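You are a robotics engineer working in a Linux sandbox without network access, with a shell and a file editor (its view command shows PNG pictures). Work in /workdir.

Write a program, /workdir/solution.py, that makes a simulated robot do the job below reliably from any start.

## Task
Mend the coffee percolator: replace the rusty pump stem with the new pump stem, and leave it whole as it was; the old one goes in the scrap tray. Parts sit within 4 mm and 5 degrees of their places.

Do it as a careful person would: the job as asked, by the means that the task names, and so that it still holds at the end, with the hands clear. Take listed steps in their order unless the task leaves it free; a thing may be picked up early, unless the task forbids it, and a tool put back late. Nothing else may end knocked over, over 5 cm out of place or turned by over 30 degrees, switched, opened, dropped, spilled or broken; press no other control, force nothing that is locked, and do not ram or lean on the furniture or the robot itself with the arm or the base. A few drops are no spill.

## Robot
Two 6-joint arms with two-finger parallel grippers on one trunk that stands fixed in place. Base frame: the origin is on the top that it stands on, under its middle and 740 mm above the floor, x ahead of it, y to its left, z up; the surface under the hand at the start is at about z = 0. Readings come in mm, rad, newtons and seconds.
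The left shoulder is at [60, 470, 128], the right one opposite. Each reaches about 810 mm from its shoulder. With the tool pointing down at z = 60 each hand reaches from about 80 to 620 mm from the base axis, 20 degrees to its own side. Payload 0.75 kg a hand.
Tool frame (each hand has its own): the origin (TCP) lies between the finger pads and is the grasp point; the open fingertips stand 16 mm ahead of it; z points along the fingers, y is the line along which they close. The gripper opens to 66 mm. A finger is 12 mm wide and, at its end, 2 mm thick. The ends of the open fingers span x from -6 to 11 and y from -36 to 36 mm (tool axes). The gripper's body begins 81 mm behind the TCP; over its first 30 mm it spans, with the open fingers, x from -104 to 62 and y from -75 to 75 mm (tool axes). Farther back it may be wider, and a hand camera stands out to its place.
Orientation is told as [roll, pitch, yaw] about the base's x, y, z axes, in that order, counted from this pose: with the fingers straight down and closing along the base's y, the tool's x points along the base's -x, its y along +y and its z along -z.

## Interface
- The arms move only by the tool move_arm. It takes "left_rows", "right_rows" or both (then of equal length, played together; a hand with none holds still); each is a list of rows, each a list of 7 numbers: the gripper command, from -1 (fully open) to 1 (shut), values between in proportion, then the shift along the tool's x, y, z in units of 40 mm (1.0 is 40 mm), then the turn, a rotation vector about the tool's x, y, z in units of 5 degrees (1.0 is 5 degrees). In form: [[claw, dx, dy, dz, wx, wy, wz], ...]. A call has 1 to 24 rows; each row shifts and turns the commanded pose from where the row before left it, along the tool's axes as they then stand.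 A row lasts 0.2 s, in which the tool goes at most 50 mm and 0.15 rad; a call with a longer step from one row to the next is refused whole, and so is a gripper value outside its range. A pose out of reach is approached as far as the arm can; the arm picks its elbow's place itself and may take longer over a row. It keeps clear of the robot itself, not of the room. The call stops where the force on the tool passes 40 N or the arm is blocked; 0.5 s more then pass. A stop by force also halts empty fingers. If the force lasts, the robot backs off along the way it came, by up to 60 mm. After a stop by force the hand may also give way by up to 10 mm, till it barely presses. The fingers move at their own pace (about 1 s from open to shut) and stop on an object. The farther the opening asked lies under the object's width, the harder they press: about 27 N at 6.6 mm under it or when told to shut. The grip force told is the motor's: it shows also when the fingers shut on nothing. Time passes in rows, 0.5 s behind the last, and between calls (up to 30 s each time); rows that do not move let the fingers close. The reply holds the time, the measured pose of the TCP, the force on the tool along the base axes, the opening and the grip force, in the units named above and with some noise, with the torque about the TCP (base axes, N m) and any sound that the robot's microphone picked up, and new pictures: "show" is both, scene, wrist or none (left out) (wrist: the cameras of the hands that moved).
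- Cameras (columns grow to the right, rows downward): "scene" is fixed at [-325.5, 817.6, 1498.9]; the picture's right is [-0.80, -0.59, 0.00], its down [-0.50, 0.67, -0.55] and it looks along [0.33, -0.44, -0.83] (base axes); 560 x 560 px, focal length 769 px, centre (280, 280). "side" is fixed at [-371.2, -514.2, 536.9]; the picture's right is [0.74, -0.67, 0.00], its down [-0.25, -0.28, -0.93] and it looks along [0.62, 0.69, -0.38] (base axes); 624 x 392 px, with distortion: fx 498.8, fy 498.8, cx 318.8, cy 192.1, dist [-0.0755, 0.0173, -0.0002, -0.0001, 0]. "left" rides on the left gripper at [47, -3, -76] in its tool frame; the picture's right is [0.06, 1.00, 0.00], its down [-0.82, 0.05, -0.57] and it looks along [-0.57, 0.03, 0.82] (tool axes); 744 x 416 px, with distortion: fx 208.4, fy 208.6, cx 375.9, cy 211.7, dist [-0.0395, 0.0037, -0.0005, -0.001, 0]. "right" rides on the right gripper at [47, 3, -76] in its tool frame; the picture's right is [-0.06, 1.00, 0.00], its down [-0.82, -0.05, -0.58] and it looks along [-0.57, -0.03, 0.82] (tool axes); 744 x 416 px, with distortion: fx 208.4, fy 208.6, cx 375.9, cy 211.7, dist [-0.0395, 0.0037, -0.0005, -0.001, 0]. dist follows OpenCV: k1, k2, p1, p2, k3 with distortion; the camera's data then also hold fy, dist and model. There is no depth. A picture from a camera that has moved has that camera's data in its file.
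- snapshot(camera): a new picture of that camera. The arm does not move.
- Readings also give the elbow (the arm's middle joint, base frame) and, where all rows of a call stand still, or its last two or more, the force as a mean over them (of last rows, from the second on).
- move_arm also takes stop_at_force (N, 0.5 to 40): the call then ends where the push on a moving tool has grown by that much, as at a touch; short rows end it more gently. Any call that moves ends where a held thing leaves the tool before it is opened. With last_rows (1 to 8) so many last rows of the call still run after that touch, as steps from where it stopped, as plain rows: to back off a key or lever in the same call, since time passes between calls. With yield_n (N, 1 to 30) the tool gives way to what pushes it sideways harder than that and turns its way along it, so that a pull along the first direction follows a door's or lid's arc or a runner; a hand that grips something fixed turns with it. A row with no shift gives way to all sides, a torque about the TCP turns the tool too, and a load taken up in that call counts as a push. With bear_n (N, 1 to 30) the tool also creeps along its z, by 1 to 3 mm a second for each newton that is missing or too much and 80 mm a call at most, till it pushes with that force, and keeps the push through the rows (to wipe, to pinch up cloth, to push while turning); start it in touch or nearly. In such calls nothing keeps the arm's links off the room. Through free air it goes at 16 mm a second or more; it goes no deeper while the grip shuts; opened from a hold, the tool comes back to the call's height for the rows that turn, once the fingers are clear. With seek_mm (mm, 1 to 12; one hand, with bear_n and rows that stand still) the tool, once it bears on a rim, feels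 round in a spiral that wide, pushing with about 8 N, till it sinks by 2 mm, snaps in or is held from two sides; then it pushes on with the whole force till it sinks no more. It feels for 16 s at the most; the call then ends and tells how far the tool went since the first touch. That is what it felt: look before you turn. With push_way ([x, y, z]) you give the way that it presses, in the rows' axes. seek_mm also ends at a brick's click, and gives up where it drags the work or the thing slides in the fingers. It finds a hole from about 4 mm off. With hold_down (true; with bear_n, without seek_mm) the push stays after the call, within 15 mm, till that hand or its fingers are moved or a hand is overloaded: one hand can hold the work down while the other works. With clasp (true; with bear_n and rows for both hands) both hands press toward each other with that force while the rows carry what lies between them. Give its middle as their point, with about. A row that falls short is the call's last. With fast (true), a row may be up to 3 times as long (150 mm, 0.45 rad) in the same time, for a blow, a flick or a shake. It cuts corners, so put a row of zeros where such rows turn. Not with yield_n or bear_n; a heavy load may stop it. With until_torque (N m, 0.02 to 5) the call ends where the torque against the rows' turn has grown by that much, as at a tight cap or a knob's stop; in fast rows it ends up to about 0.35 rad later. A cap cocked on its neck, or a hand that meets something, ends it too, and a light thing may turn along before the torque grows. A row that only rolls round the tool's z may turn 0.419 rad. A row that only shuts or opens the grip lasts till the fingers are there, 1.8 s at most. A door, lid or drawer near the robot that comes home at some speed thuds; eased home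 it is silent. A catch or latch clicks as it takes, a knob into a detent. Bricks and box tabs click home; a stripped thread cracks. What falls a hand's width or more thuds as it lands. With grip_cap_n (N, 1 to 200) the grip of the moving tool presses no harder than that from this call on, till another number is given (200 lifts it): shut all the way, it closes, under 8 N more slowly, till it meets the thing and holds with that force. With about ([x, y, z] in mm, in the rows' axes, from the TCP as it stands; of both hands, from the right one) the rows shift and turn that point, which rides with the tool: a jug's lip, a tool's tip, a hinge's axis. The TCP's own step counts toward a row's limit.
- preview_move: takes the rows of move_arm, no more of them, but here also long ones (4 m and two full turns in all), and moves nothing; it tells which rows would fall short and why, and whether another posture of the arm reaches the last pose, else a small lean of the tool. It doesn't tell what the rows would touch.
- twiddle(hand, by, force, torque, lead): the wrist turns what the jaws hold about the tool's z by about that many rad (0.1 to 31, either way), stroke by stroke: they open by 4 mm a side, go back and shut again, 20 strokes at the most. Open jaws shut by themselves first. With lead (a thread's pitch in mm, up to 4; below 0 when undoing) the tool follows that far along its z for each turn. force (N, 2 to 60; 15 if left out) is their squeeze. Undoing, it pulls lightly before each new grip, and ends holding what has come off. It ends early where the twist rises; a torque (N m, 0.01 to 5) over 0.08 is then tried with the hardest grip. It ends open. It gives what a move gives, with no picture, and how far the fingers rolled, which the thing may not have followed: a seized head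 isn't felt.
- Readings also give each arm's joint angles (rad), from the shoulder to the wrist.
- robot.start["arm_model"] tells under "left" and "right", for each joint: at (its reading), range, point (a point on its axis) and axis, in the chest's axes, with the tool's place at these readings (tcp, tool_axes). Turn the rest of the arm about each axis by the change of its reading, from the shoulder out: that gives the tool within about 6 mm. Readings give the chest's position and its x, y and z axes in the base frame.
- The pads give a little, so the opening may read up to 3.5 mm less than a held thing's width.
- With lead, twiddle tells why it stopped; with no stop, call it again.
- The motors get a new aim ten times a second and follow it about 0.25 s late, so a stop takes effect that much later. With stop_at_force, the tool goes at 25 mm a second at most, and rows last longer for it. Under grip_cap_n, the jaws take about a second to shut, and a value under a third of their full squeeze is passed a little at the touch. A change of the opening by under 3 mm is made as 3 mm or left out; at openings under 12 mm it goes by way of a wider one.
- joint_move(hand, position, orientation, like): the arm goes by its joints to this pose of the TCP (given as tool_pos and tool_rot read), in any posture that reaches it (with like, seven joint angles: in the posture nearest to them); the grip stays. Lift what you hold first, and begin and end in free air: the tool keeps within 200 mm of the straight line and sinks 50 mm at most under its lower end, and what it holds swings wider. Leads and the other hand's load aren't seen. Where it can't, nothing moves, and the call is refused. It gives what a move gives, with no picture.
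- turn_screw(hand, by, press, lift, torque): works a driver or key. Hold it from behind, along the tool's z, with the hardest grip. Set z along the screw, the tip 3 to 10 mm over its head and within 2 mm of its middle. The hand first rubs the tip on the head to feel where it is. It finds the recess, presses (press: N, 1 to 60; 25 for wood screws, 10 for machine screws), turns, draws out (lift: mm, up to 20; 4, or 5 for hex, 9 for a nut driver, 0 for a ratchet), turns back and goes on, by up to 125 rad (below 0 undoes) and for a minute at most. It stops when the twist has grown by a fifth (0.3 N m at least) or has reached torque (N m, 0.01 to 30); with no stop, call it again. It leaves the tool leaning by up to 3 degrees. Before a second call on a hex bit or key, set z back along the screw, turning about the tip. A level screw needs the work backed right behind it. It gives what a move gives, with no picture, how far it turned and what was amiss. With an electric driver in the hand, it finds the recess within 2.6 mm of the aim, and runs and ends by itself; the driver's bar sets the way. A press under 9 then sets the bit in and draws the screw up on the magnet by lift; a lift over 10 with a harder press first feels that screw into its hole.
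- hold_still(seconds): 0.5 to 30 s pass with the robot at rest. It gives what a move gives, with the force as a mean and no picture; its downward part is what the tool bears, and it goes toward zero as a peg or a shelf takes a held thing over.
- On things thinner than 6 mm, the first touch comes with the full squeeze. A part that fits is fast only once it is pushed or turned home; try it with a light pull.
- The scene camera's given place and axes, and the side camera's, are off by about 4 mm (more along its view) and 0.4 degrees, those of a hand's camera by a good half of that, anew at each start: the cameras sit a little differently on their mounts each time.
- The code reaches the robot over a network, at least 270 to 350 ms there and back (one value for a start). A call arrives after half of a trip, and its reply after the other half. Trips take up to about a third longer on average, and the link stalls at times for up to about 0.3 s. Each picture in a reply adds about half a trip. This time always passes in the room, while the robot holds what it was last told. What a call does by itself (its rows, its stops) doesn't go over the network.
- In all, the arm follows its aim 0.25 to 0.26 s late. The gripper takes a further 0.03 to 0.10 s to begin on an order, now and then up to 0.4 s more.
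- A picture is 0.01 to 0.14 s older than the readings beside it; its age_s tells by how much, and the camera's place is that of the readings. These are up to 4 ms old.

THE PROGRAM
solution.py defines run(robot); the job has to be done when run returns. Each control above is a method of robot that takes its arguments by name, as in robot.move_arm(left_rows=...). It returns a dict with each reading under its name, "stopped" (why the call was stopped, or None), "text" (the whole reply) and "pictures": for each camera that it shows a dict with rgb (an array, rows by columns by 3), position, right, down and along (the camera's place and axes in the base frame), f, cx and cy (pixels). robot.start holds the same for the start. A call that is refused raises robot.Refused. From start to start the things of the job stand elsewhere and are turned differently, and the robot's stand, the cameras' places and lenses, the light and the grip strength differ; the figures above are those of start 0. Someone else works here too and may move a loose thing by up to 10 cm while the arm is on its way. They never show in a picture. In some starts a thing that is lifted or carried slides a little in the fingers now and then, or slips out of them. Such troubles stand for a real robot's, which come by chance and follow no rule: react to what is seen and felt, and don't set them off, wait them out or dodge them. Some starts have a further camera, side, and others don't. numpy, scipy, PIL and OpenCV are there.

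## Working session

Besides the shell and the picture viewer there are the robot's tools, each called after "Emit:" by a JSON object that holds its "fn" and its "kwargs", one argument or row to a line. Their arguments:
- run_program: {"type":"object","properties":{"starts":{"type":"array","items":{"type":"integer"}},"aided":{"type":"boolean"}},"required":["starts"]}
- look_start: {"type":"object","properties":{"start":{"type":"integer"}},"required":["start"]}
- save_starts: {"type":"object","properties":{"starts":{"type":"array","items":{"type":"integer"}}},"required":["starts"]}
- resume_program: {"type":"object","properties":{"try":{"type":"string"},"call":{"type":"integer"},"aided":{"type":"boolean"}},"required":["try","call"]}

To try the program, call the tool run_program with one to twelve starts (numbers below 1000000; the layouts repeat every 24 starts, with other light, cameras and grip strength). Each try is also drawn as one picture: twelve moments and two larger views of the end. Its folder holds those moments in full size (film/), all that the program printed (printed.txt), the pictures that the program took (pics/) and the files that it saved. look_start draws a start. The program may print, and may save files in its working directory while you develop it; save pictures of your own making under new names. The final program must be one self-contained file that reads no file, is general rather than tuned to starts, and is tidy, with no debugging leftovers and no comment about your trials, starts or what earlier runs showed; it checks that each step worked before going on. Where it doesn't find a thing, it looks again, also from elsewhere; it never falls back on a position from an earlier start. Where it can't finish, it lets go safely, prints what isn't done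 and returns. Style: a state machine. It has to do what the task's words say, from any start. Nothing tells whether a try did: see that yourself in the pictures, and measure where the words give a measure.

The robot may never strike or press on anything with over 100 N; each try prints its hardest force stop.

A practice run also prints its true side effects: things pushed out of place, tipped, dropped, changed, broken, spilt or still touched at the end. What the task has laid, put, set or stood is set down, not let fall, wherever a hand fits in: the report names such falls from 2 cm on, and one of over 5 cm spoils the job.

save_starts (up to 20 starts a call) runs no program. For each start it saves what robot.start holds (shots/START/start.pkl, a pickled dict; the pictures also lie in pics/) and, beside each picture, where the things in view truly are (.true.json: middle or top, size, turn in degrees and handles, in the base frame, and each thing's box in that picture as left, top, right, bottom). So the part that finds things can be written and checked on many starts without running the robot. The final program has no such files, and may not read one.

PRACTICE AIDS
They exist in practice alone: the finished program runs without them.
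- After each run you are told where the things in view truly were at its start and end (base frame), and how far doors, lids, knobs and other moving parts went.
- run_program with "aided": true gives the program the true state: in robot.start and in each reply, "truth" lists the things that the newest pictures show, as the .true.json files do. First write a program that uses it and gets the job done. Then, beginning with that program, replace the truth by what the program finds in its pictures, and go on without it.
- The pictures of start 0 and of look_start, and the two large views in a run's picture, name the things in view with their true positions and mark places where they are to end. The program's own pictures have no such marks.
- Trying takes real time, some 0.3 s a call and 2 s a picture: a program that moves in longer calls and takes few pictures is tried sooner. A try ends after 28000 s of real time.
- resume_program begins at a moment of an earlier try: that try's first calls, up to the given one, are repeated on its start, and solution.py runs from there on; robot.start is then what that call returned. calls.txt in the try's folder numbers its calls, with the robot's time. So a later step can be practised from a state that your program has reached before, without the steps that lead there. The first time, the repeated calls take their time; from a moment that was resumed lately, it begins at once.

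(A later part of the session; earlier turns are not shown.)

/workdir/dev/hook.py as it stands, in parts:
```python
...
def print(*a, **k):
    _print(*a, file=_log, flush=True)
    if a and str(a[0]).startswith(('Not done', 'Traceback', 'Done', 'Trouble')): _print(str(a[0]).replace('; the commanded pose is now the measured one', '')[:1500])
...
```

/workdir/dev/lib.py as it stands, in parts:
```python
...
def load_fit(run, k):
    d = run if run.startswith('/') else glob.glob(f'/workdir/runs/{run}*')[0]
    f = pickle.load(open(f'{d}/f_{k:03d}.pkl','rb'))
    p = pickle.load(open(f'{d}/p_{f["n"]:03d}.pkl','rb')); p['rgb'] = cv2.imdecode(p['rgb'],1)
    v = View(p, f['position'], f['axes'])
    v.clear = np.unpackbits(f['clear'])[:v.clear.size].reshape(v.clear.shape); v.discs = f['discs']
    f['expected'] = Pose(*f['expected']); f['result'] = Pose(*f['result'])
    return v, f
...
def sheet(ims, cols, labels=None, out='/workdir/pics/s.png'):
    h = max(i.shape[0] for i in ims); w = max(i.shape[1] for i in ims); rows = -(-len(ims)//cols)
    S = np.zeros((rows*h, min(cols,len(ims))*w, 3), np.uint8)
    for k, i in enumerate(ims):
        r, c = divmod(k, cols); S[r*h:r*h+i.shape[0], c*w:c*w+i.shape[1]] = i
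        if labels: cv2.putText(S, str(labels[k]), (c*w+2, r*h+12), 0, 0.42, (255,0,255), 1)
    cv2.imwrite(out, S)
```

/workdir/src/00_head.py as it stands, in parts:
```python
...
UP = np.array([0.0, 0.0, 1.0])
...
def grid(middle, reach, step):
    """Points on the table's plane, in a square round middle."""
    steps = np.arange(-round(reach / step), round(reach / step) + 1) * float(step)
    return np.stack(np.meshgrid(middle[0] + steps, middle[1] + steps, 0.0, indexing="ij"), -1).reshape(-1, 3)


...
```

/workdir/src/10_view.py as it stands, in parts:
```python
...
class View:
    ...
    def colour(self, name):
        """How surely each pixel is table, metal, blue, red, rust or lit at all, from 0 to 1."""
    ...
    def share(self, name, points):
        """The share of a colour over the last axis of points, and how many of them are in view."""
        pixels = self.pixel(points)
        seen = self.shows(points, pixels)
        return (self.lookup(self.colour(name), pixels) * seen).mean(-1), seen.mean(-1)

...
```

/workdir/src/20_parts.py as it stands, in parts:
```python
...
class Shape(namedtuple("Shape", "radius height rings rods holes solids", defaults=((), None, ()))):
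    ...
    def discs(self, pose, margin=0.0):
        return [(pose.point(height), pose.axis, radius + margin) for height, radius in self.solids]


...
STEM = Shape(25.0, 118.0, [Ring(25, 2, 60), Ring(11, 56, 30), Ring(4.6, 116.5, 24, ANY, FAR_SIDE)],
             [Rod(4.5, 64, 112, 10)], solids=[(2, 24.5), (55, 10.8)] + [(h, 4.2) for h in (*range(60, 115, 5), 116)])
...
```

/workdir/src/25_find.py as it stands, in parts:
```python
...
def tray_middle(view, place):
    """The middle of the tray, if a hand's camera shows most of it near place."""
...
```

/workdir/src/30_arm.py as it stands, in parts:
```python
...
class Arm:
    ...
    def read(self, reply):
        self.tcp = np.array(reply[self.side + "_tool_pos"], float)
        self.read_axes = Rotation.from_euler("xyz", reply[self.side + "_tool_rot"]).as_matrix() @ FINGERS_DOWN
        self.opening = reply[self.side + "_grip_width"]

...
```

```bash
cd /workdir && cat dev/hook.py dev/build.sh dev/lib.py; ls runs | tail -20; cat runs/010_start0/log.txt | head -150
```

```text
# ================= development hooks (not in the final file)
import pickle as _pk, traceback as _tb, sys as _sys
np.set_printoptions(suppress=True, precision=1, linewidth=220)
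_print = print
_log = open('log.txt', 'w')
def print(*a, **k):
    _print(*a, file=_log, flush=True)
    if a and str(a[0]).startswith(('Not done', 'Traceback', 'Done', 'Trouble')): _print(str(a[0]).replace('; the commanded pose is now the measured one', '')[:1500])
_S = dict(n=0, truth=None, t=0, calls=0, k=0)
def _name(shape):
    return next((k for k, v in globals().items() if v is shape and k.isupper()), '?')
_sight = sight
def sight(view, shape, guesses, slack):
    r = _sight(view, shape, guesses, slack)
    _S['k'] += 1; tag = '%03d' % _S['k']
    print(f'   #{tag} pic{getattr(view,"n","?")} {_name(shape)} r{slack.reach:.0f} g{len(guesses)} sup {r.support:.2f} n {r.points} h {r.holes} foot {r.pose.foot} d {r.pose.foot - guesses[0].foot} lean {np.degrees(r.pose.axis[:2])}')
    _pk.dump(dict(n=getattr(view,"n",None), position=view.position, axes=view.axes, clear=np.packbits(view.clear), discs=view.discs, shape=_name(shape), expected=tuple(guesses[0]), guesses=[tuple(g) for g in guesses], slack=tuple(slack), reach=slack.reach, result=tuple(r.pose), support=r.support, truth=_S['truth']), open(f'f_{tag}.pkl', 'wb'))
    return r
_vinit = View.__init__
def _vi(self, picture, *a, **k):
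    _vinit(self, picture, *a, **k)
    if '_n' not in picture:
        _S['n'] += 1; picture['_n'] = _S['n']
        _pk.dump({k: (x if k != 'rgb' else cv2.imencode('.png', np.ascontiguousarray(x))[1]) for k, x in picture.items()}, open('p_%03d.pkl' % _S['n'], 'wb'))
    self.n = picture['_n']
View.__init__ = _vi
def _true():
    return [(x['name'].split()[0][:5]+x['name'].split()[-1][:4], [int(c) for c in x['centre']], x['tilt']) for x in _S['truth'] or [] if 'centre' in x and x['name'] not in ('leaflet',)]
class _Robot:
    def __init__(s, r): s.r = r; s.start = r.start; s.Refused = r.Refused
    def __getattr__(s, name):
        f = getattr(s.r, name)
        def g(**k):
            o = f(**k)
            if name != 'preview_move': _S['calls'] += 1
            if 'truth' in o and o['truth']: _S['truth'] = o['truth']
            if 'time' in o: _S['t'] = o['time']; _S['o'] = o
            extra = [l for l in o['text'].split('\n') if not l.startswith(('time', 'left_', 'right_', 'chest', 'taken', 'truth', 'left joints', 'right joints', 'every row'))]
            if extra or o['stopped']: print('   !!', name, [e[:50] if 'as much as was asked' in e else e[:300] for e in extra])
            return o
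        return g
_play = Arm.play
def _pl(self, rows, **k):
    try: return _play(self, rows, **k)
    finally:
        if k.get('show') != 'wrist': print(f'  c{_S["calls"]} t{_S["t"]} {self.side[0]} n{len(rows)} tcp {self.tcp} lag {self.tcp - self.aim[0]} F {np.array(_S["o"][self.side + "_wrist_force"])} w {self.opening} skew {np.degrees(Rotation.from_matrix(self.skew).as_rotvec())[:2]}')
Arm.play = _pl
def _wrap(name):
    f = getattr(Job, name)
    def g(self):
        if name != 'plan': print('>>', name.upper(), getattr(self.sought if name == 'search' else self.part, 'name', ''), self.arm.side, 'tilt', self.tilt, 'spot', self.spot)
        try: return f(self)
        finally:
            if name != 'plan' and _S['truth']: print('   TRUE', _true())
    setattr(Job, name, g)
for _n in State:
    if _n.name != 'END': _wrap(_n.name.lower())
_run = run
def run(robot):
    try: _run(_Robot(robot))
    except Exception: print(_tb.format_exc())
#!/bin/bash
cd /workdir; cat src/*.py > solution.py; [ "$1" = final ] || cat dev/hook.py >> solution.py; python3 -m py_compile solution.py && wc -l solution.py
import glob, json, pickle, sys, os
from PIL import Image
for _f in sorted(glob.glob('/workdir/src/*.py')): exec(compile(open(_f).read(), _f, 'exec'))
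np.set_printoptions(suppress=True, linewidth=200, precision=2)
def pic(f):
    j=json.load(open(f.replace('.png','.json'))); j['rgb']=np.array(Image.open(f).convert('RGB')); return j
def start(s): return pickle.load(open(f'/workdir/shots/{s}/start.pkl','rb'))
def truth(s):
    T={}
    for f in glob.glob(f'/workdir/shots/{s}/pics/*.true.json'):
        for x in json.load(open(f))['things']: T[x['name']]=x
    return T
def rot_of(rpy): return Rotation.from_euler('xyz', rpy).as_matrix() @ np.diag([-1.,1,-1])
def load_fit(run, k):
    d = run if run.startswith('/') else glob.glob(f'/workdir/runs/{run}*')[0]
    f = pickle.load(open(f'{d}/f_{k:03d}.pkl','rb'))
    p = pickle.load(open(f'{d}/p_{f["n"]:03d}.pkl','rb')); p['rgb'] = cv2.imdecode(p['rgb'],1)
    v = View(p, f['position'], f['axes'])
    v.clear = np.unpackbits(f['clear'])[:v.clear.size].reshape(v.clear.shape); v.discs = f['discs']
    f['expected'] = Pose(*f['expected']); f['result'] = Pose(*f['result'])
    return v, f
def overlay(view, shape, pose, size=420, gamma=0.7, pad=25):
    _, px, nr, se, _, seen = outline_in(view, shape, pose)
    lo = np.clip(px.min(0) - pad, 0, None).astype(int); hi = (px.max(0) + pad).astype(int)
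    im = (np.clip(view.rgb, 0, 1) ** gamma * 255).astype(np.uint8)[lo[1]:hi[1], lo[0]:hi[0], ::-1]
    z = size / max(im.shape[:2]); im = cv2.resize(im, None, fx=z, fy=z, interpolation=cv2.INTER_CUBIC)
    for p, s in zip((px - lo + 0.5) * z - 0.5, seen):
        if s: cv2.circle(im, (int(p[0] * 8), int(p[1] * 8)), 8, (0, 255, 0), -1, cv2.LINE_AA, 3)
    return im
def sheet(ims, cols, labels=None, out='/workdir/pics/s.png'):
    h = max(i.shape[0] for i in ims); w = max(i.shape[1] for i in ims); rows = -(-len(ims)//cols)
    S = np.zeros((rows*h, min(cols,len(ims))*w, 3), np.uint8)
    for k, i in enumerate(ims):
        r, c = divmod(k, cols); S[r*h:r*h+i.shape[0], c*w:c*w+i.shape[1]] = i
        if labels: cv2.putText(S, str(labels[k]), (c*w+2, r*h+12), 0, 0.42, (255,0,255), 1)
    cv2.imwrite(out, S)
005_start0
006_start0
007_start0
008_start0
009_start0
009_start1
009_start2
009_start3
009_start4
009_start5
009_start6
009_start7
010_start0
010_start3
>> SURVEY  left tilt 10 spot None
  c3 t5.3 l n11 tcp [292.3 471.7 317.4] lag [ 2.2  1.8 -0.8] F [ 8.2 -0.6  5.3] w 65.9 skew [0. 0.]
  c4 t8.0 r n9 tcp [ 291.8 -472.3  318.2] lag [ 1.7 -2.2  0. ] F [ 6.2 -0.5  4.4] w 65.9 skew [0. 0.]
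   TRUE [('percopot', [225, -14, 63], 0), ('pumpstem', [336, -171, 59], 0), ('percolid', [218, -11, 143], 0), ('scraptray', [129, 211, 15], 0)]
>> SEARCH pot left tilt 10 spot None
  c9 t15.3 r n12 tcp [211.6 -71.2 258.8] lag [ 1.2 -4.2 -1.2] F [ -4.1 -10.9  -6.5] w 65.9 skew [0. 0.]
   #001 pic9 LID r130 g1 sup 0.99 n 124 h 0 foot [211.8  -2.6 123.6] d [-11.2  17.6   5.6] lean [ 0.  -1.7]
   TRUE [('percopot', [225, -14, 63], 0), ('pumpstem', [336, -171, 59], 0), ('percolid', [218, -11, 143], 0), ('scraptray', [129, 211, 15], 0)]
>> SEARCH scrap tray left tilt 10 spot None
  c11 t20.5 r n12 tcp [ 287.7 -471.6  315.2] lag [-2.4 -1.5 -3. ] F [-4.2  0.4 -7.6] w 65.9 skew [0.6 1.6]
  c12 t23.8 l n12 tcp [126.  257.4 258. ] lag [-0.4  5.4 -2. ] F [-1.9  6.5 -5.9] w 65.9 skew [0. 0.]
   TRUE [('percopot', [225, -14, 63], 0), ('pumpstem', [336, -171, 59], 0), ('percolid', [218, -11, 143], 0), ('scraptray', [129, 211, 15], 0)]
>> SEARCH new stem left tilt 10 spot None
  c14 t30.4 l n12 tcp [287.7 471.3 315.4] lag [-2.4  1.4 -2.8] F [-4.9  0.  -9.3] w 65.9 skew [0. 0.]
  c15 t32.8 r n8 tcp [ 299.  -218.1  259.3] lag [-1.9 -4.8 -0.7] F [-6.  -6.  -4.9] w 65.9 skew [0.6 1.6]
   #002 pic11 STEM r130 g1 sup 0.95 n 114 h 0 foot [ 333.5 -166.5    1.4] d [ 3.   8.5 -2.3] lean [-0.7 -0.1]
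   TRUE [('percopot', [225, -14, 63], 0), ('pumpstem', [336, -171, 59], 0), ('percolid', [218, -11, 143], 0), ('scraptray', [129, 211, 15], 0)]
>> TAKE lid right tilt 10 spot [ 140. -240.    0.]
  c17 t36.8 r n7 tcp [211.3  -9.9 236.1] lag [-0.6 -3.2  0.4] F [ -4.3 -13.8  -6.6] w 55.9 skew [0.6 1.6]
   #003 pic12 LID r50 g1 sup 0.99 n 139 h 0 foot [214.2  -6.7 121.9] d [2.3 0.  0.3] lean [-0.3  0.3]
   #004 pic12 LID r20 g1 sup 0.99 n 139 h 0 foot [213.5  -6.2 121.9] d [-0.  0. -0.] lean [-0.  0.]
  c19 t40.0 r n4 tcp [214.7  -4.1 211.1] lag [ 1.  -0.5  5.3] F [0.8 1.6 4.8] w 55.9 skew [0.2 1.5]
   #005 pic13 LID r10 g1 sup 1.00 n 139 h 0 foot [213.5  -6.3 121.8] d [-0.  -0.1 -0.2] lean [-0.  -0.2]
   #006 pic13 LID r10 g1 sup 1.00 n 139 h 0 foot [213.5  -6.6 121.8] d [ 0. -0. -0.] lean [-0. -0.]
  c21 t42.8 r n3 tcp [213.2  -5.7 182.4] lag [0.6 0.6 4. ] F [0.7 3.8 4.5] w 55.9 skew [0.3 1.7]
   #007 pic14 LID r10 g1 sup 1.00 n 119 h 0 foot [213.5  -6.5 122.3] d [-0.   0.1  0.5] lean [0.1 0. ]
   #008 pic14 LID r10 g1 sup 1.00 n 119 h 0 foot [213.6  -6.5 122.3] d [-0. -0.  0.] lean [0. 0.]
  c23 t45.4 r n2 tcp [213.1  -6.1 171.7] lag [0.1 1.  5.1] F [1.5 2.6 4.5] w 55.9 skew [0.4 1.6]
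  c24 t46.4 r n1 tcp [213.9  -6.9 165.3] lag [0.4 0.6 5.4] F [1.1 2.6 5.3] w 55.9 skew [0.4 1.6]
  c25 t47.4 r n1 tcp [214.2  -6.  162.9] lag [1.  1.1 6.5] F [0.3 1.6 5.4] w 55.9 skew [0.4 1.6]
  c26 t48.4 r n1 tcp [214.   -7.2 158.4] lag [1.4 0.4 3.6] F [1.1 4.4 4.4] w 55.9 skew [0.4 1.6]
  c27 t50.0 r n2 tcp [213.8  -7.1 158.5] lag [1.2 0.5 3.7] F [-1.  -2.3  3.5] w 27.8 skew [0.4 1.6]
  c28 t51.4 r n3 tcp [213.2  -8.4 187.7] lag [ 0.6 -0.8 -8.4] F [-2.  -4.7 -6.8] w 27.8 skew [0.4 1.6]
   #009 pic15 LID r4 g1 sup 1.00 n 99 h 0 foot [213.2  -8.  151.8] d [ 0.7 -0.  -0.4] lean [0.2 0.2]
   TRUE [('percopot', [225, -14, 63], 0), ('pumpstem', [336, -171, 59], 0), ('percolid', [217, -12, 172], 0), ('scraptray', [129, 211, 15], 0)]
>> PARK lid right tilt 10 spot [ 140. -240.    0.]
  c30 t56.6 r n15 tcp [ 140.9 -236.9   79.9] lag [1.  3.4 3.4] F [0.7 0.5 4.2] w 27.8 skew [0.4 1.6]
   !! move_arm ['stopped in row 16 (right hand): the force on the t']
  c31 t60.7 r n20 tcp [ 142.5 -237.3   39.6] lag [2.6 3.  0. ] F [ 0.6 -0.5 -2.1] w 27.8 skew [0.4 1.6]
touch lid -1.2
  c32 t62.1 r n2 tcp [ 142.3 -238.2   39.9] lag [2.4 2.1 0.3] F [ 2.2  2.5 -1.9] w 43.7 skew [0.4 1.6]
  c33 t63.9 r n5 tcp [ 140.2 -241.4  102.2] lag [ 0.3 -1.1 -4.9] F [ 1.7  0.5 -8.2] w 43.7 skew [0.4 1.6]
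   #010 pic16 LID r14 g1 sup 1.00 n 131 h 0 foot [ 142.1 -236.7    2.7] d [-1.  -0.1 -1.6] lean [-0.3 -0.1]
   TRUE [('percopot', [225, -14, 63], 0), ('pumpstem', [336, -171, 59], 0), ('percolid', [147, -242, 25], 0), ('rustystem', [218, -11, 63], 0), ('scraptray', [129, 211, 15], 0)]
>> TAKE spreader right tilt 10 spot [ 260. -310.    0.]
  c35 t68.5 r n11 tcp [215.   -9.1 201.4] lag [ 1.4 -2.6  0.6] F [-2.2 -9.  -1. ] w 37.7 skew [0.4 1.6]
   #011 pic17 POT r50 g1 sup 0.90 n 160 h 0 foot [213.3  -6.7   2.3] d [-0.3 -0.2 -2. ] lean [ 0.1 -0.1]
   #012 pic17 SPREADER r20 g1 sup 0.97 n 142 h 196 foot [213.6  -7.  102.4] d [ 0.  -0.   0.1] lean [-0.1 -0. ]
  c37 t71.7 r n4 tcp [214.9  -4.9 174.2] lag [ 3.  -0.1  4.4] F [0.6 1.7 5.1] w 37.7 skew [0.5 1.7]
   #013 pic18 POT r10 g1 sup 0.93 n 150 h 0 foot [213.6  -7.1   2.8] d [ 0.1 -0.1  0.6] lean [-0.  0.]
   #014 pic18 SPREADER r10 g1 sup 0.97 n 133 h 195 foot [213.6  -7.  102.9] d [-0.   0.  -0.1] lean [-0.1 -0.1]
  c39 t74.5 r n3 tcp [213.4  -6.5 146.9] lag [2.9 0.3 4.4] F [0.3 1.5 5.5] w 37.7 skew [0.4 1.7]
   #015 pic19 POT r10 g1 sup 0.91 n 135 h 0 foot [213.7  -6.8   2.8] d [0.2 0.3 0. ] lean [-0. -0.]
   #016 pic19 SPREADER r10 g1 sup 0.92 n 114 h 168 foot [213.7  -6.8 102.8] d [ 0.   0.  -0.1] lean [-0.1 -0.2]
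  c41 t77.2 r n2 tcp [213.1  -6.5 134.8] lag [2.3 0.7 4.9] F [1.5 0.8 5.4] w 37.7 skew [0.4 1.7]
  c42 t78.2 r n1 tcp [213.2  -6.8 128.4] lag [1.9 0.8 5.2] F [0.  1.8 4.8] w 37.7 skew [0.4 1.7]
  c43 t79.2 r n1 tcp [213.1  -6.5 124.8] lag [1.4 1.1 5.2] F [0.5 2.6 5. ] w 37.7 skew [0.4 1.7]
  c44 t80.8 r n2 tcp [212.7  -6.5 124.3] lag [1.  1.1 4.7] F [-0.1  1.6  5.8] w 18.9 skew [0.4 1.7]
  c45 t82.6 r n5 tcp [212.4  -7.6 167.8] lag [  0.7   0.  -14.2] F [ 0.8  2.  -6.5] w 18.9 skew [0.4 1.7]
   #017 pic20 SPREADER r4 g1 sup 0.90 n 89 h 117 foot [212.2  -8.4 147. ] d [-0.5  0.1  0.6] lean [0.6 1.4]
   TRUE [('percopot', [225, -14, 63], 0), ('pumpstem', [336, -171, 59], 0), ('coffebask', [217, -11, 80], 0), ('coffespre', [216, -12, 152], 2), ('percolid', [147, -242, 25], 0), ('scraptray', [129, 211, 15], 0)]
>> PARK spreader right tilt 10 spot [ 260. -310.    0.]
  c47 t88.3 r n18 tcp [ 262.5 -308.4   66.7] lag [2.3 1.4 5.4] F [0.9 0.5 5.9] w 18.9 skew [0.2 1.9]
   !! move_arm ['stopped in row 17 (right hand): the force on the t']
  c48 t92.6 r n21 tcp [ 262.9 -306.2   22.6] lag [2.7 3.6 0. ] F [ 2.2  2.6 -3.4] w 18.9 skew [0.2 1.9]
touch spreader -1.4
  c49 t94.8 r n2 tcp [ 262.7 -306.4   22.6] lag [2.5 3.4 0. ] F [-1.7 -1.8 -0.9] w 34.8 skew [0.2 1.9]
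  c50 t96.5 r n4 tcp [ 258.3 -309.9   66.9] lag [-1.9 -0.1 -4.4] F [ 0.6 -0.8 -7.8] w 34.8 skew [0.2 1.9]
   #018 pic21 SPREADER r14 g1 sup 0.94 n 120 h 181 foot [ 262.2 -306.4    1.3] d [-0.8 -0.2 -1.3] lean [0.2 0.1]
   TRUE [('percopot', [225, -14, 63], 0), ('pumpstem', [336, -171, 59], 0), ('coffespre', [264, -309, 8], 0), ('percolid', [147, -242, 25], 0), ('scraptray', [129, 211, 15], 0)]
>> TAKE basket right tilt 10 spot [ 400. -300.    0.]
  c52 t101.8 r n14 tcp [216.4  -6.9 181.5] lag [ 2.8 -0.   3.7] F [0.9 2.  5.2] w 34.8 skew [0.4 1.7]
   #019 pic22 POT r50 g1 sup 0.92 n 152 h 0 foot [213.6  -7.2   2.6] d [-0.  -0.3 -0.2] lean [-0.   0.1]
   #020 pic22 BASKET r20 g1 sup 0.95 n 182 h 162 foot [213.5  -7.2  62.9] d [-0.1 -0.3  0.3] lean [-0.  -0.1]
  c54 t105.3 r n4 tcp [213.3  -7.3 150.5] lag [2.7 0.6 4. ] F [1.5 2.2 4.7] w 34.8 skew [0.4 1.6]
   #021 pic23 POT r10 g1 sup 0.93 n 137 h 0 foot [213.4  -6.7   2.9] d [-0.2  0.2  0.3] lean [ 0.1 -0.1]
   #022 pic23 BASKET r10 g1 sup 0.94 n 154 h 150 foot [213.5  -7.1  63. ] d [ 0.   0.1 -0.2] lean [-0.1 -0.2]
  c56 t108.1 r n3 tcp [213.3  -7.1 125.5] lag [2.6 0.8 4.1] F [0.6 0.9 4.3] w 34.8 skew [0.5 1.7]
   #023 pic24 POT r10 g1 sup 0.93 n 123 h 0 foot [213.8  -6.8   2.9] d [0.3 0.  0. ] lean [-0. -0.]
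   #024 pic24 BASKET r10 g1 sup 0.93 n 139 h 142 foot [213.7  -7.1  63. ] d [ 0.  0. -0.] lean [-0.1 -0.1]
  c58 t110.9 r n2 tcp [213.4  -6.2 114.3] lag [2.4 1.5 5.3] F [0.5 1.6 5.9] w 34.8 skew [0.4 1.7]
  c59 t111.9 r n1 tcp [212.8  -7.6 106.3] lag [1.6 1.2 4.5] F [0.4 0.9 5.1] w 34.8 skew [0.4 1.7]
  c60 t112.9 r n1 tcp [213.   -7.1 102.8] lag [1.1 1.3 4.2] F [0.6 2.4 5.9] w 34.8 skew [0.4 1.7]
  c61 t114.3 r n2 tcp [212.8  -7.3 101.7] lag [0.9 1.1 3.1] F [1.2 3.7 5.3] w 16.6 skew [0.4 1.7]
  c62 t116.7 r n8 tcp [212.9  -7.8 187.1] lag [  1.    0.6 -12.8] F [ 0.6  2.  -7. ] w 16.6 skew [0.4 1.7]
   #025 pic25 BASKET r4 g1 sup 0.96 n 109 h 86 foot [212.8  -8.7 149.3] d [-0.4  0.5  1.3] lean [0.5 1.9]
   TRUE [('percopot', [225, -14, 63], 0), ('pumpstem', [336, -171, 59], 0), ('coffebask', [217, -12, 166], 2), ('percolid', [147, -242, 25], 0), ('rustystem', [217, -13, 63], 0), ('scraptray', [129, 211, 15], 0)]
>> PARK basket right tilt 10 spot [ 400. -300.    0.]
  c64 t122.7 r n19 tcp [ 399.9 -298.    84.6] lag [0.3 2.2 6.1] F [1.2 1.3 3.8] w 16.6 skew [0.2 1.7]
   !! move_arm ['stopped in row 17 (right hand): the force on the t']
  c65 t126.9 r n21 tcp [ 402.3 -297.    40.1] lag [2.7 3.2 0. ] F [ 1.8  1.5 -1.3] w 16.6 skew [0.2 1.7]
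touch basket 0.3
  c66 t128.3 r n2 tcp [ 401.1 -297.5   39.8] lag [ 1.5  2.7 -0.3] F [ 4.2  2.4 -0.7] w 32.6 skew [0.2 1.7]
  c67 t130.1 r n5 tcp [ 397.1 -299.2   89.9] lag [-2.5  1.  -6.7] F [ 0.1  0.8 -7.7] w 32.6 skew [0.2 1.7]
   #026 pic26 BASKET r14 g1 sup 1.00 n 159 h 157 foot [ 402.3 -296.4    1.6] d [-0.7 -0.1  0.3] lean [-0.1 -0. ]
   TRUE [('percopot', [225, -14, 63], 0), ('pumpstem', [336, -171, 59], 0), ('coffebask', [403, -299, 20], 0), ('percolid', [147, -242, 25], 0), ('scraptray', [129, 211, 15], 0)]
>> TAKE rusty stem left tilt 10 spot [ 400. -300.    0.]
  c69 t134.6 r n11 tcp [ 288.4 -469.8  313.7] lag [-1.7  0.3 -4.5] F [ 0.5  0.5 -6.9] w 32.6 skew [0.2 1.7]
  c70 t138.6 l n15 tcp [211.7  -5.5 185.2] lag [-2.   1.4  5.3] F [ 0.1 -1.5  5.4] w 31.8 skew [0. 0.]
   #027 pic27 POT r50 g1 sup 0.97 n 153 h 0 foot [212.1 -17.1   4.1] d [ -1.6 -10.2   4.1] lean [1.  1.3]
   #028 pic27 STEM_IN_POT r10 g1 sup 0.97 n 74 h 0 foot [214.5 -14.6   7.9] d [-0.7 -1.8  0. ] lean [-0.2 -0. ]
  c72 t141.6 l n4 tcp [213.8 -14.6 151.8] lag [-2.9  1.2  4.7] F [ 1.1 -2.7  5.4] w 31.8 skew [-1.3  1. ]
   #029 pic28 POT r10 g1 sup 0.97 n 143 h 0 foot [214.6 -13.3   3.9] d [-0.5 -0.4  0. ] lean [ 0.1 -0. ]
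   #030 pic28 STEM_IN_POT r10 g1 sup 0.95 n 72 h 0 foot [214.4 -15.2   8. ] d [ 0.2 -0.   0. ] lean [-0.3  0. ]
  c74 t144.3 l n3 tcp [214.8 -15.5 129.6] lag [-1.9  0.8  5.7] F [ 0.5 -2.5  5.3] w 31.8 skew [-1.4  0.9]
   #031 pic29 POT r10 g1 sup 0.94 n 125 h 0 foot [214.9 -13.4   4. ] d [ 0.1 -0.   0.1] lean [-0.1  0. ]
   #032 pic29 STEM_IN_POT r10 g1 sup 0.95 n 72 h 0 foot [214.2 -14.7   8.2] d [-0.1  0.4  0.1] lean [-0.2 -0.2]
  c76 t146.8 l n2 tcp [214.6 -15.8 116.3] lag [-2.1  0.   4.7] F [ 0.3 -2.1  6. ] w 31.8 skew [-1.3  1. ]
  c77 t147.8 l n1 tcp [214.  -14.5 109.2] lag [-1.9  0.6  4.2] F [-0.1 -2.6  4.7] w 31.8 skew [-1.3  1. ]
  c78 t148.8 l n1 tcp [214.3 -15.1 106.8] lag [-1.5  0.5  4.8] F [ 0.7 -2.3  5. ] w 31.8 skew [-1.3  1. ]
  c79 t150.5 l n2 tcp [213.8 -14.3 102.7] lag [-2.   1.3  0.7] F [ 0.3 -2.4  3.9] w 8.1 skew [-1.3  1. ]
  c80 t153.7 l n12 tcp [214.6 -14.  257.9] lag [-1.2  1.6 -0.7] F [ -6.2  19.5 -11.5] w 8.1 skew [-1.3  1. ]
   #033 pic30 STEM r4 g1 sup 0.96 n 86 h 0 foot [214.4 -14.3 164.1] d [ 0.4 -1.2  4.5] lean [ 0.2 -0.1]
   TRUE [('percopot', [225, -14, 63], 0), ('pumpstem', [336, -171, 59], 0), ('coffebask', [403, -299, 20], 0), ('coffespre', [264, -309, 8], 0), ('percolid', [147, -242, 25], 0), ('rustystem', [217, -14, 218], 0), ('scraptray', [129, 211, 15], 0)]
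>> SCRAP rusty stem left tilt 10 spot [ 400. -300.    0.]
  c82 t158.3 l n13 tcp [110.1 266.  255.3] lag [-0.6 -0.1  1.2] F [ 2.7 -6.9  4.1] w 8.1 skew [-1.3  1. ]
   #034 pic31 STEM r4 g1 sup 0.99 n 90 h 0 foot [111.  266.1 161.4] d [ 0.  -0.1  0.4] lean [-0.8  0.3]
   TRUE [('percopot', [225, -14, 63], 0), ('pumpstem', [336, -171, 59], 0), ('coffebask', [403, -299, 20], 0), ('coffespre', [264, -309, 8], 0), ('percolid', [147, -242, 25], 0), ('rustystem', [114, 267, 216], 1), ('scraptray', [129, 211, 15], 0)]
Trouble at SCRAP: the scrap tray is not where it was
>> RECOVER rusty stem left tilt 10 spot [ 400. -300.    0.]
  c84 t160.9 l n2 tcp [109.8 266.9 254.9] lag [-0.9  0.8  0.8] F [ 3.  -6.8  4.3] w 8.1 skew [-1.3  1. ]
   #035 pic32 STEM r4 g1 sup 0.99 n 90 h 0 foot [110.9 266.5 161. ] d [ 0.  -0.1  0.4] lean [-0.8  0.2]
   TRUE [('percopot', [225, -14, 63], 0), ('pumpstem', [336, -171, 59], 0), ('coffebask', [403, -299, 20], 0), ('coffespre', [264, -309, 8], 0), ('percolid', [147, -242, 25], 0), ('rustystem', [113, 268, 216], 1), ('scraptray', [129, 211, 15], 0)]
>> SEARCH scrap tray left tilt 10 spot [ 400. -300.    0.]
  c86 t163.2 l n1 tcp [113.9 249.5 251.4] lag [-2.3  6.3 -2.3] F [-2.   5.9 -6. ] w 8.1 skew [-1.3  1. ]
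   #036 pic33 STEM r4 g1 sup 0.97 n 88 h 0 foot [115.3 248.6 158.2] d [ 0.  -0.1  0.4] lean [-0.7  0.1]
   TRUE [('percopot', [225, -14, 63], 0), ('pumpstem', [336, -171, 59], 0), ('coffebask', [403, -299, 20], 0), ('coffespre', [264, -309, 8], 0), ('percolid', [147, -242, 25], 0), ('rustystem', [118, 249, 213], 1), ('scraptray', [129, 211, 15], 0)]
>> SCRAP rusty stem left tilt 10 spot [ 400. -300.    0.]
  c88 t165.8 l n2 tcp [113.1 270.8 255.6] lag [-1.  -1.1  1.9] F [ 0.8 -7.4  4.5] w 8.1 skew [-1.3  1. ]
   #037 pic34 STEM r4 g1 sup 0.97 n 87 h 0 foot [114.2 270.9 161.8] d [ 0.  -0.2  0.3] lean [-0.8  0.4]
   TRUE [('percopot', [225, -14, 63], 0), ('pumpstem', [336, -171, 59], 0), ('coffebask', [403, -299, 20], 0), ('coffespre', [264, -309, 8], 0), ('percolid', [147, -242, 25], 0), ('rustystem', [117, 272, 217], 1), ('scraptray', [129, 211, 15], 0)]
Trouble at SCRAP: the scrap tray is not where it was
>> RECOVER rusty stem left tilt 10 spot [ 400. -300.    0.]
  c90 t168.3 l n2 tcp [112.9 271.9 255.4] lag [-1.2  0.   1.7] F [ 1.6 -6.4  3.3] w 8.1 skew [-1.3  1. ]
  c91 t169.4 l n1 tcp [112.9 272.1 255.3] lag [-1.2  0.2  1.5] F [ 1.  -5.5  3.3] w 8.1 skew [-1.3  1. ]
   #038 pic35 STEM r4 g1 sup 0.99 n 89 h 0 foot [114.2 271.6 161.4] d [ 0.1 -0.1  0.3] lean [-0.8  0.3]
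   TRUE [('percopot', [225, -14, 63], 0), ('pumpstem', [336, -171, 59], 0), ('coffebask', [403, -299, 20], 0), ('coffespre', [264, -309, 8], 0), ('percolid', [147, -242, 25], 0), ('rustystem', [117, 273, 216], 1), ('scraptray', [129, 211, 15], 0)]
>> SEARCH scrap tray left tilt 10 spot [ 400. -300.    0.]
  c93 t171.7 l n1 tcp [117.6 255.9 251.5] lag [-2.2  5.5 -2.3] F [-1.8  6.1 -6.2] w 8.1 skew [-1.3  1. ]
   #039 pic36 STEM r4 g1 sup 0.94 n 84 h 0 foot [119.  255.7 158. ] d [ 0.  -0.1  0.3] lean [-0.6 -0.4]
  c95 t176.4 l n13 tcp [285.5 470.8 315.5] lag [-4.6  0.9 -2.7] F [-7.4 -0.5 -7.6] w 8.1 skew [-1.3  1. ]
   #040 pic39 STEM r4 g1 sup 0.97 n 89 h 0 foot [286.2 469.8 222.1] d [-0.2  0.   0.1] lean [0.1 0.6]
  c100 t183.5 l n12 tcp [125.1 245.5 252.3] lag [-0.9  4.3 -1.7] F [-2.3  6.1 -7.1] w 8.1 skew [-1.3  1. ]
   #041 pic41 STEM r4 g1 sup 1.00 n 89 h 0 foot [126.2 244.8 158.8] d [ 0.1 -0.2  0.2] lean [-0.6  0.2]
  c102 t186.4 l n3 tcp [210.1 251.  253.3] lag [-2.   5.  -0.6] F [-2.   3.2 -3.7] w 8.1 skew [-1.3  1. ]
   #042 pic42 STEM r4 g1 sup 0.94 n 85 h 0 foot [211.2 249.7 159.6] d [ 0.1 -0.1  0.1] lean [-0.3  0.1]
   TRUE [('percopot', [225, -14, 63], 0), ('pumpstem', [336, -171, 59], 0), ('coffebask', [403, -299, 20], 0), ('coffespre', [264, -309, 8], 0), ('percolid', [147, -242, 25], 0), ('rustystem', [213, 251, 215], 0), ('scraptray', [129, 211, 15], 0)]
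>> SCRAP rusty stem left tilt 10 spot [ 400. -300.    0.]
  c104 t189.4 l n4 tcp [114.8 247.6 256.7] lag [-0.3  0.4  2.7] F [ 2.6 -8.7  5.3] w 8.1 skew [-1.3  1. ]
   #043 pic43 STEM r4 g1 sup 0.97 n 87 h 0 foot [115.7 246.8 162.6] d [ 0.1 -0.2  0.2] lean [-0.6  0.6]
```

```bash
cd /workdir && sed -n 150,400p runs/010_start0/log.txt | grep -v '^  c' | cut -c1-200 | grep -v TRUE | head -150; cat > dev/t1.py <<'E'
exec(open('/workdir/dev/lib.py').read())
ims=[]
for k in (34,36,41,42):
    v,f=load_fit('010_start0',k)
    ims.append((np.clip(v.rgb,0,1)*255).astype(np.uint8)[...,::-1].copy())
sheet(ims,2)
E
python3 dev/t1.py
```

```text
   #043 pic43 STEM r4 g1 sup 0.97 n 87 h 0 foot [115.7 246.8 162.6] d [ 0.1 -0.2  0.2] lean [-0.6  0.6]
Trouble at SCRAP: the scrap tray is not where it was
>> RECOVER rusty stem left tilt 10 spot [ 400. -300.    0.]
   #044 pic44 STEM r4 g1 sup 0.99 n 88 h 0 foot [115.7 247.2 162. ] d [ 0.1 -0.2  0.2] lean [-0.5  0.5]
>> SEARCH scrap tray left tilt 10 spot [ 400. -300.    0.]
   #045 pic45 STEM r4 g1 sup 0.98 n 88 h 0 foot [119.3 230.  158.9] d [ 0.  -0.2  0.1] lean [-0.4 -0.1]
>> SCRAP rusty stem left tilt 10 spot [ 400. -300.    0.]
   #046 pic46 STEM r4 g1 sup 0.96 n 86 h 0 foot [113.8 273.7 160.5] d [ 0.  -0.2  0.2] lean [-0.7  0.3]
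Trouble at SCRAP: the scrap tray is not where it was
>> RECOVER rusty stem left tilt 10 spot [ 400. -300.    0.]
   #047 pic47 STEM r4 g1 sup 0.96 n 86 h 0 foot [113.6 274.5 160.2] d [ 0.  -0.1  0.3] lean [-0.7  0.2]
>> SEARCH scrap tray left tilt 10 spot [ 400. -300.    0.]
   #048 pic48 STEM r4 g1 sup 1.00 n 89 h 0 foot [117.2 258.  156.9] d [ 0.  -0.2  0.2] lean [-0.6  0.2]
   #049 pic51 STEM r4 g1 sup 0.96 n 88 h 0 foot [286.  470.3 221.2] d [-0.2 -0.   0.1] lean [-0.1  0.9]
   #050 pic53 STEM r4 g1 sup 0.94 n 85 h 0 foot [127.6 242.5 158.4] d [ 0.  -0.3  0. ] lean [-0.7  0.5]
>> SCRAP rusty stem left tilt 10 spot [ 400. -300.    0.]
   #051 pic54 STEM r4 g1 sup 0.97 n 86 h 0 foot [113.6 270.4 161.9] d [ 0.  -0.2  0.2] lean [-0.7  0.4]
Trouble at SCRAP: the scrap tray is not where it was
>> RECOVER rusty stem left tilt 10 spot [ 400. -300.    0.]
   #052 pic55 STEM r4 g1 sup 1.00 n 89 h 0 foot [113.6 270.9 161.4] d [-0.  -0.2  0.1] lean [-0.7  0.3]
>> SEARCH scrap tray left tilt 10 spot [ 400. -300.    0.]
   #053 pic56 STEM r4 g1 sup 0.97 n 86 h 0 foot [118.1 254.3 158.1] d [ 0.  -0.2  0.3] lean [-0.8  0.2]
   #054 pic59 STEM r4 g1 sup 0.96 n 88 h 0 foot [286.  470.4 219.9] d [-0.2 -0.   0. ] lean [0.2 1. ]
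   #055 pic61 STEM r4 g1 sup 0.98 n 88 h 0 foot [128.8 239.8 158.5] d [-0.  -0.2  0.3] lean [-0.8  0.4]
   #056 pic62 STEM r4 g1 sup 0.97 n 87 h 0 foot [208.9 248.4 157.9] d [ 0.  -0.2  0.1] lean [-0.6  0.4]
>> SCRAP rusty stem left tilt 10 spot [ 400. -300.    0.]
   #057 pic63 STEM r4 g1 sup 0.97 n 87 h 0 foot [118.7 245.  159. ] d [-0.  -0.2  0.3] lean [-0.7  0.5]
   !! move_arm ['stopped in row 17 (left hand): the force on the to']
touch rusty stem 0.2
   #058 pic64 STEM r14 g1 sup 0.97 n 114 h 0 foot [133.1 202.1   7.5] d [-0.4  2.2 -0.5] lean [-0.3  0.4]
>> TAKE new stem right tilt 10 spot [ 400. -300.    0.]
   #059 pic65 STEM r50 g1 sup 0.96 n 115 h 0 foot [ 333.  -167.4    1.7] d [-0.5 -0.9  0. ] lean [-0.3 -0.4]
   #060 pic66 STEM r10 g1 sup 1.00 n 118 h 0 foot [ 332.  -168.6    2.1] d [-0.  -0.1  0.4] lean [0.5 0.3]
   #061 pic67 STEM r10 g1 sup 0.99 n 117 h 0 foot [ 333.5 -167.8    2.2] d [0.3 0.2 0.1] lean [-0.2 -0.1]
   #062 pic68 STEM r4 g1 sup 0.97 n 89 h 0 foot [ 331.4 -170.4  155.1] d [0.5 0.1 1.1] lean [0.8 0.7]
>> FIT new stem right tilt 10 spot [ 400. -300.    0.]
   #063 pic69 STEM r4 g1 sup 0.99 n 91 h 0 foot [214.6 -13.3 160.6] d [-0.2 -0.2  0.5] lean [-0.1 -0. ]
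   #064 pic69 POT r25 g1 sup 0.95 n 166 h 0 foot [213.6  -7.3   2.2] d [-1.2  6.  -0.6] lean [0. 0.]
   #065 pic70 STEM r4 g1 sup 1.00 n 92 h 0 foot [213.2  -7.6 102.5] d [-0.1 -0.2  0.4] lean [0.  0.6]
   #066 pic70 POT r4 g1 sup 0.95 n 146 h 0 foot [213.5  -6.9   2.7] d [-0.1  0.3 -0.2] lean [0. 0.]
   !! move_arm ['stopped in row 13 (right hand): the force on the t']
touch new stem 1.4
>> INSPECT new stem right tilt 10 spot [ 400. -300.    0.]
   #067 pic71 POT r8 g1 sup 0.93 n 137 h 0 foot [213.4  -7.2   2.5] d [-0.1 -0.3 -0.3] lean [0.1 0. ]
   #068 pic71 STEM_IN_POT r10 g1 sup 0.96 n 73 h 0 foot [212.9  -6.3   6.6] d [-0.4 -1.9  0. ] lean [-0.2 -0.3]
inspect new stem [-0.7  0.8  0. ] 1.2 0.4
>> TAKE basket right tilt 10 spot [ 400. -300.    0.]
   #069 pic72 BASKET r50 g1 sup 0.99 n 194 h 169 foot [ 402.  -296.2    1.3] d [-0.1  0.3 -0.3] lean [ 0.  -0.1]
   #070 pic73 BASKET r10 g1 sup 0.99 n 162 h 158 foot [ 402.1 -296.8    1.6] d [ 0.1 -0.5  0.2] lean [0.1 0. ]
   #071 pic74 BASKET r10 g1 sup 0.96 n 145 h 142 foot [ 402.4 -297.     1.6] d [ 0.2 -0.2  0.1] lean [0. 0.]
   #072 pic75 BASKET r4 g1 sup 0.97 n 113 h 90 foot [ 401.2 -300.1  152.3] d [ 0.6 -0.3  0.4] lean [1.  0.4]
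>> FIT basket right tilt 10 spot [ 400. -300.    0.]
   #073 pic76 BASKET r4 g1 sup 0.96 n 111 h 91 foot [210.6  -5.1 160.4] d [-0.  -0.1  0.1] lean [-0.1  0.4]
   #074 pic76 POT r25 g1 sup 0.97 n 89 h 0 foot [213.7  -6.6   2.5] d [ 0.1  0.5 -0. ] lean [-0.  0.]
   #075 pic77 BASKET r4 g1 sup 0.96 n 111 h 92 foot [213.1  -6.7 138.8] d [-0. -0.  0.] lean [0.1 0.3]
   #076 pic77 POT r4 g1 sup 0.95 n 86 h 0 foot [213.6  -6.9   2.7] d [-0.1 -0.2  0.2] lean [0. 0.]
   !! move_arm ['stopped in row 4 (right hand): the force on the to']
touch basket 0.4
>> INSPECT basket right tilt 10 spot [ 400. -300.    0.]
   #077 pic78 POT r8 g1 sup 0.94 n 133 h 0 foot [213.7  -6.6   2.6] d [0.  0.3 0. ] lean [-0.1 -0.1]
   #078 pic78 BASKET r8 g1 sup 0.92 n 146 h 153 foot [213.1  -6.9  62.7] d [-0.1 -1.1  0.1] lean [-0.1 -0.2]
inspect basket [-0.4 -0.2  0.1] 0.5 0.2
>> TAKE spreader right tilt 10 spot [ 400. -300.    0.]
   #079 pic79 SPREADER r50 g1 sup 0.97 n 142 h 198 foot [ 262.4 -305.5    0.8] d [-0.   0.8 -0.5] lean [ 0.2 -0.1]
   #080 pic80 SPREADER r10 g1 sup 0.96 n 128 h 192 foot [ 262.9 -306.4    1.3] d [ 0.1 -0.5  0.5] lean [-0.2  0. ]
   #081 pic81 SPREADER r10 g1 sup 0.93 n 115 h 171 foot [ 263.  -306.6    1.3] d [ 0.3 -0.3  0. ] lean [-0.   0.1]
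   #082 pic82 SPREADER r4 g1 sup 0.93 n 90 h 115 foot [ 259.6 -309.6  157.7] d [0.7 0.1 1.4] lean [0.6 0.5]
>> FIT spreader right tilt 10 spot [ 400. -300.    0.]
   #083 pic83 SPREADER r4 g1 sup 0.87 n 84 h 115 foot [212.9  -6.5 161.3] d [-0.  -0.1  0.1] lean [-0.2  0.4]
   #084 pic83 POT r25 g1 sup 0.94 n 85 h 0 foot [213.4  -7.    2.7] d [-0.  -0.2  0.1] lean [0. 0.]
   #085 pic84 SPREADER r4 g1 sup 0.90 n 87 h 115 foot [213.2  -7.4 139.5] d [-0.  -0.1  0.1] lean [-0.   0.1]
   #086 pic84 POT r4 g1 sup 0.91 n 94 h 0 foot [213.6  -6.9   2.9] d [0.2 0.1 0.3] lean [0. 0.]
   !! move_arm ['stopped in row 4 (right hand): the force on the to']
touch spreader 0.1
>> INSPECT spreader right tilt 10 spot [ 400. -300.    0.]
   #087 pic85 POT r8 g1 sup 0.93 n 141 h 0 foot [213.1  -7.    2.5] d [-0.4 -0.1 -0.1] lean [0.1 0.1]
   #088 pic85 SPREADER r8 g1 sup 0.91 n 115 h 180 foot [213.1  -7.1 102.5] d [-0.1  0.2 -0. ] lean [-0.1 -0.2]
inspect spreader [-0.3 -0.4 -0. ] 0.5 0.2
>> TAKE lid right tilt 10 spot [ 400. -300.    0.]
   #089 pic86 LID r50 g1 sup 1.00 n 140 h 0 foot [ 141.7 -237.5    2.4] d [ 0.1 -0.6 -0.2] lean [-0.1  0.2]
   #090 pic87 LID r10 g1 sup 1.00 n 135 h 0 foot [ 141.9 -237.1    2.8] d [ 0.5 -0.1  0.4] lean [ 0.2 -0. ]
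   #091 pic88 LID r10 g1 sup 1.00 n 121 h 0 foot [ 142.3 -237.2    3.2] d [ 0.1 -0.   0.4] lean [-0.  0.]
   #092 pic89 LID r4 g1 sup 0.99 n 99 h 0 foot [ 141.4 -241.8  156.8] d [0.1 0.3 0.3] lean [0.4 1. ]
>> FIT lid right tilt 10 spot [ 400. -300.    0.]
   #093 pic90 LID r4 g1 sup 0.98 n 98 h 0 foot [166.2   8.2 160.1] d [ 0.  -0.   0.2] lean [-0.   0.7]
   #094 pic90 POT r25 g1 sup 0.97 n 85 h 0 foot [213.2  -5.1   2.2] d [-0.3  1.7 -0.3] lean [0. 0.]
   #095 pic91 LID r4 g1 sup 1.00 n 100 h 0 foot [257.3 -22.  159.9] d [-0.  -0.   0.1] lean [0.  0.6]
   #096 pic91 POT r25 g1 sup 0.76 n 71 h 0 foot [213.8  -8.2   2.1] d [ 0.6 -3.2 -0.4] lean [-0. -0.]
   !! move_arm ['stopped in row 7 (right hand): the force on the to']
touch lid 1.9
>> INSPECT lid right tilt 10 spot [ 400. -300.    0.]
   #097 pic92 LID r8 g1 sup 0.99 n 135 h 0 foot [213.3  -5.9 122. ] d [ 0.2 -0.2  1.8] lean [ 0.5 -0.6]
inspect lid [-0.2  0.7  1.8] 0.7 0.8
>> FINISH  right tilt 10 spot [ 400. -300.    0.]
Done: the percolator is mended.
```

View /workdir/pics/s.png

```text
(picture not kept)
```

```bash
cd /workdir && cat > dev/t1.py <<'E'
exec(open('/workdir/dev/lib.py').read())
ims=[]
for k in (34,36,41,42):
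    v,f=load_fit('010_start0',k)
    v.discs=STEM.discs(f['result'],2.0)
    place=np.array([129,211,0.])
    places = grid(place, 210, 5) + 15 * UP
    sh=v.share("red", places[:, None])[0]
    n=int(np.sqrt(len(places)))
    ims.append(cv2.resize(np.repeat((sh.reshape(n,n)*255).astype(np.uint8)[...,None],3,2),None,fx=4,fy=4,interpolation=cv2.INTER_NEAREST))
    print(tray_middle(v,place))
    ims.append(np.repeat((v.colour('red')*255).astype(np.uint8)[...,None],3,2)[:340,200:540].copy())
sheet(ims,4)
E
python3 dev/t1.py
```

```text
None
None
None
(124.92213439941406, 180.8565673828125)
```

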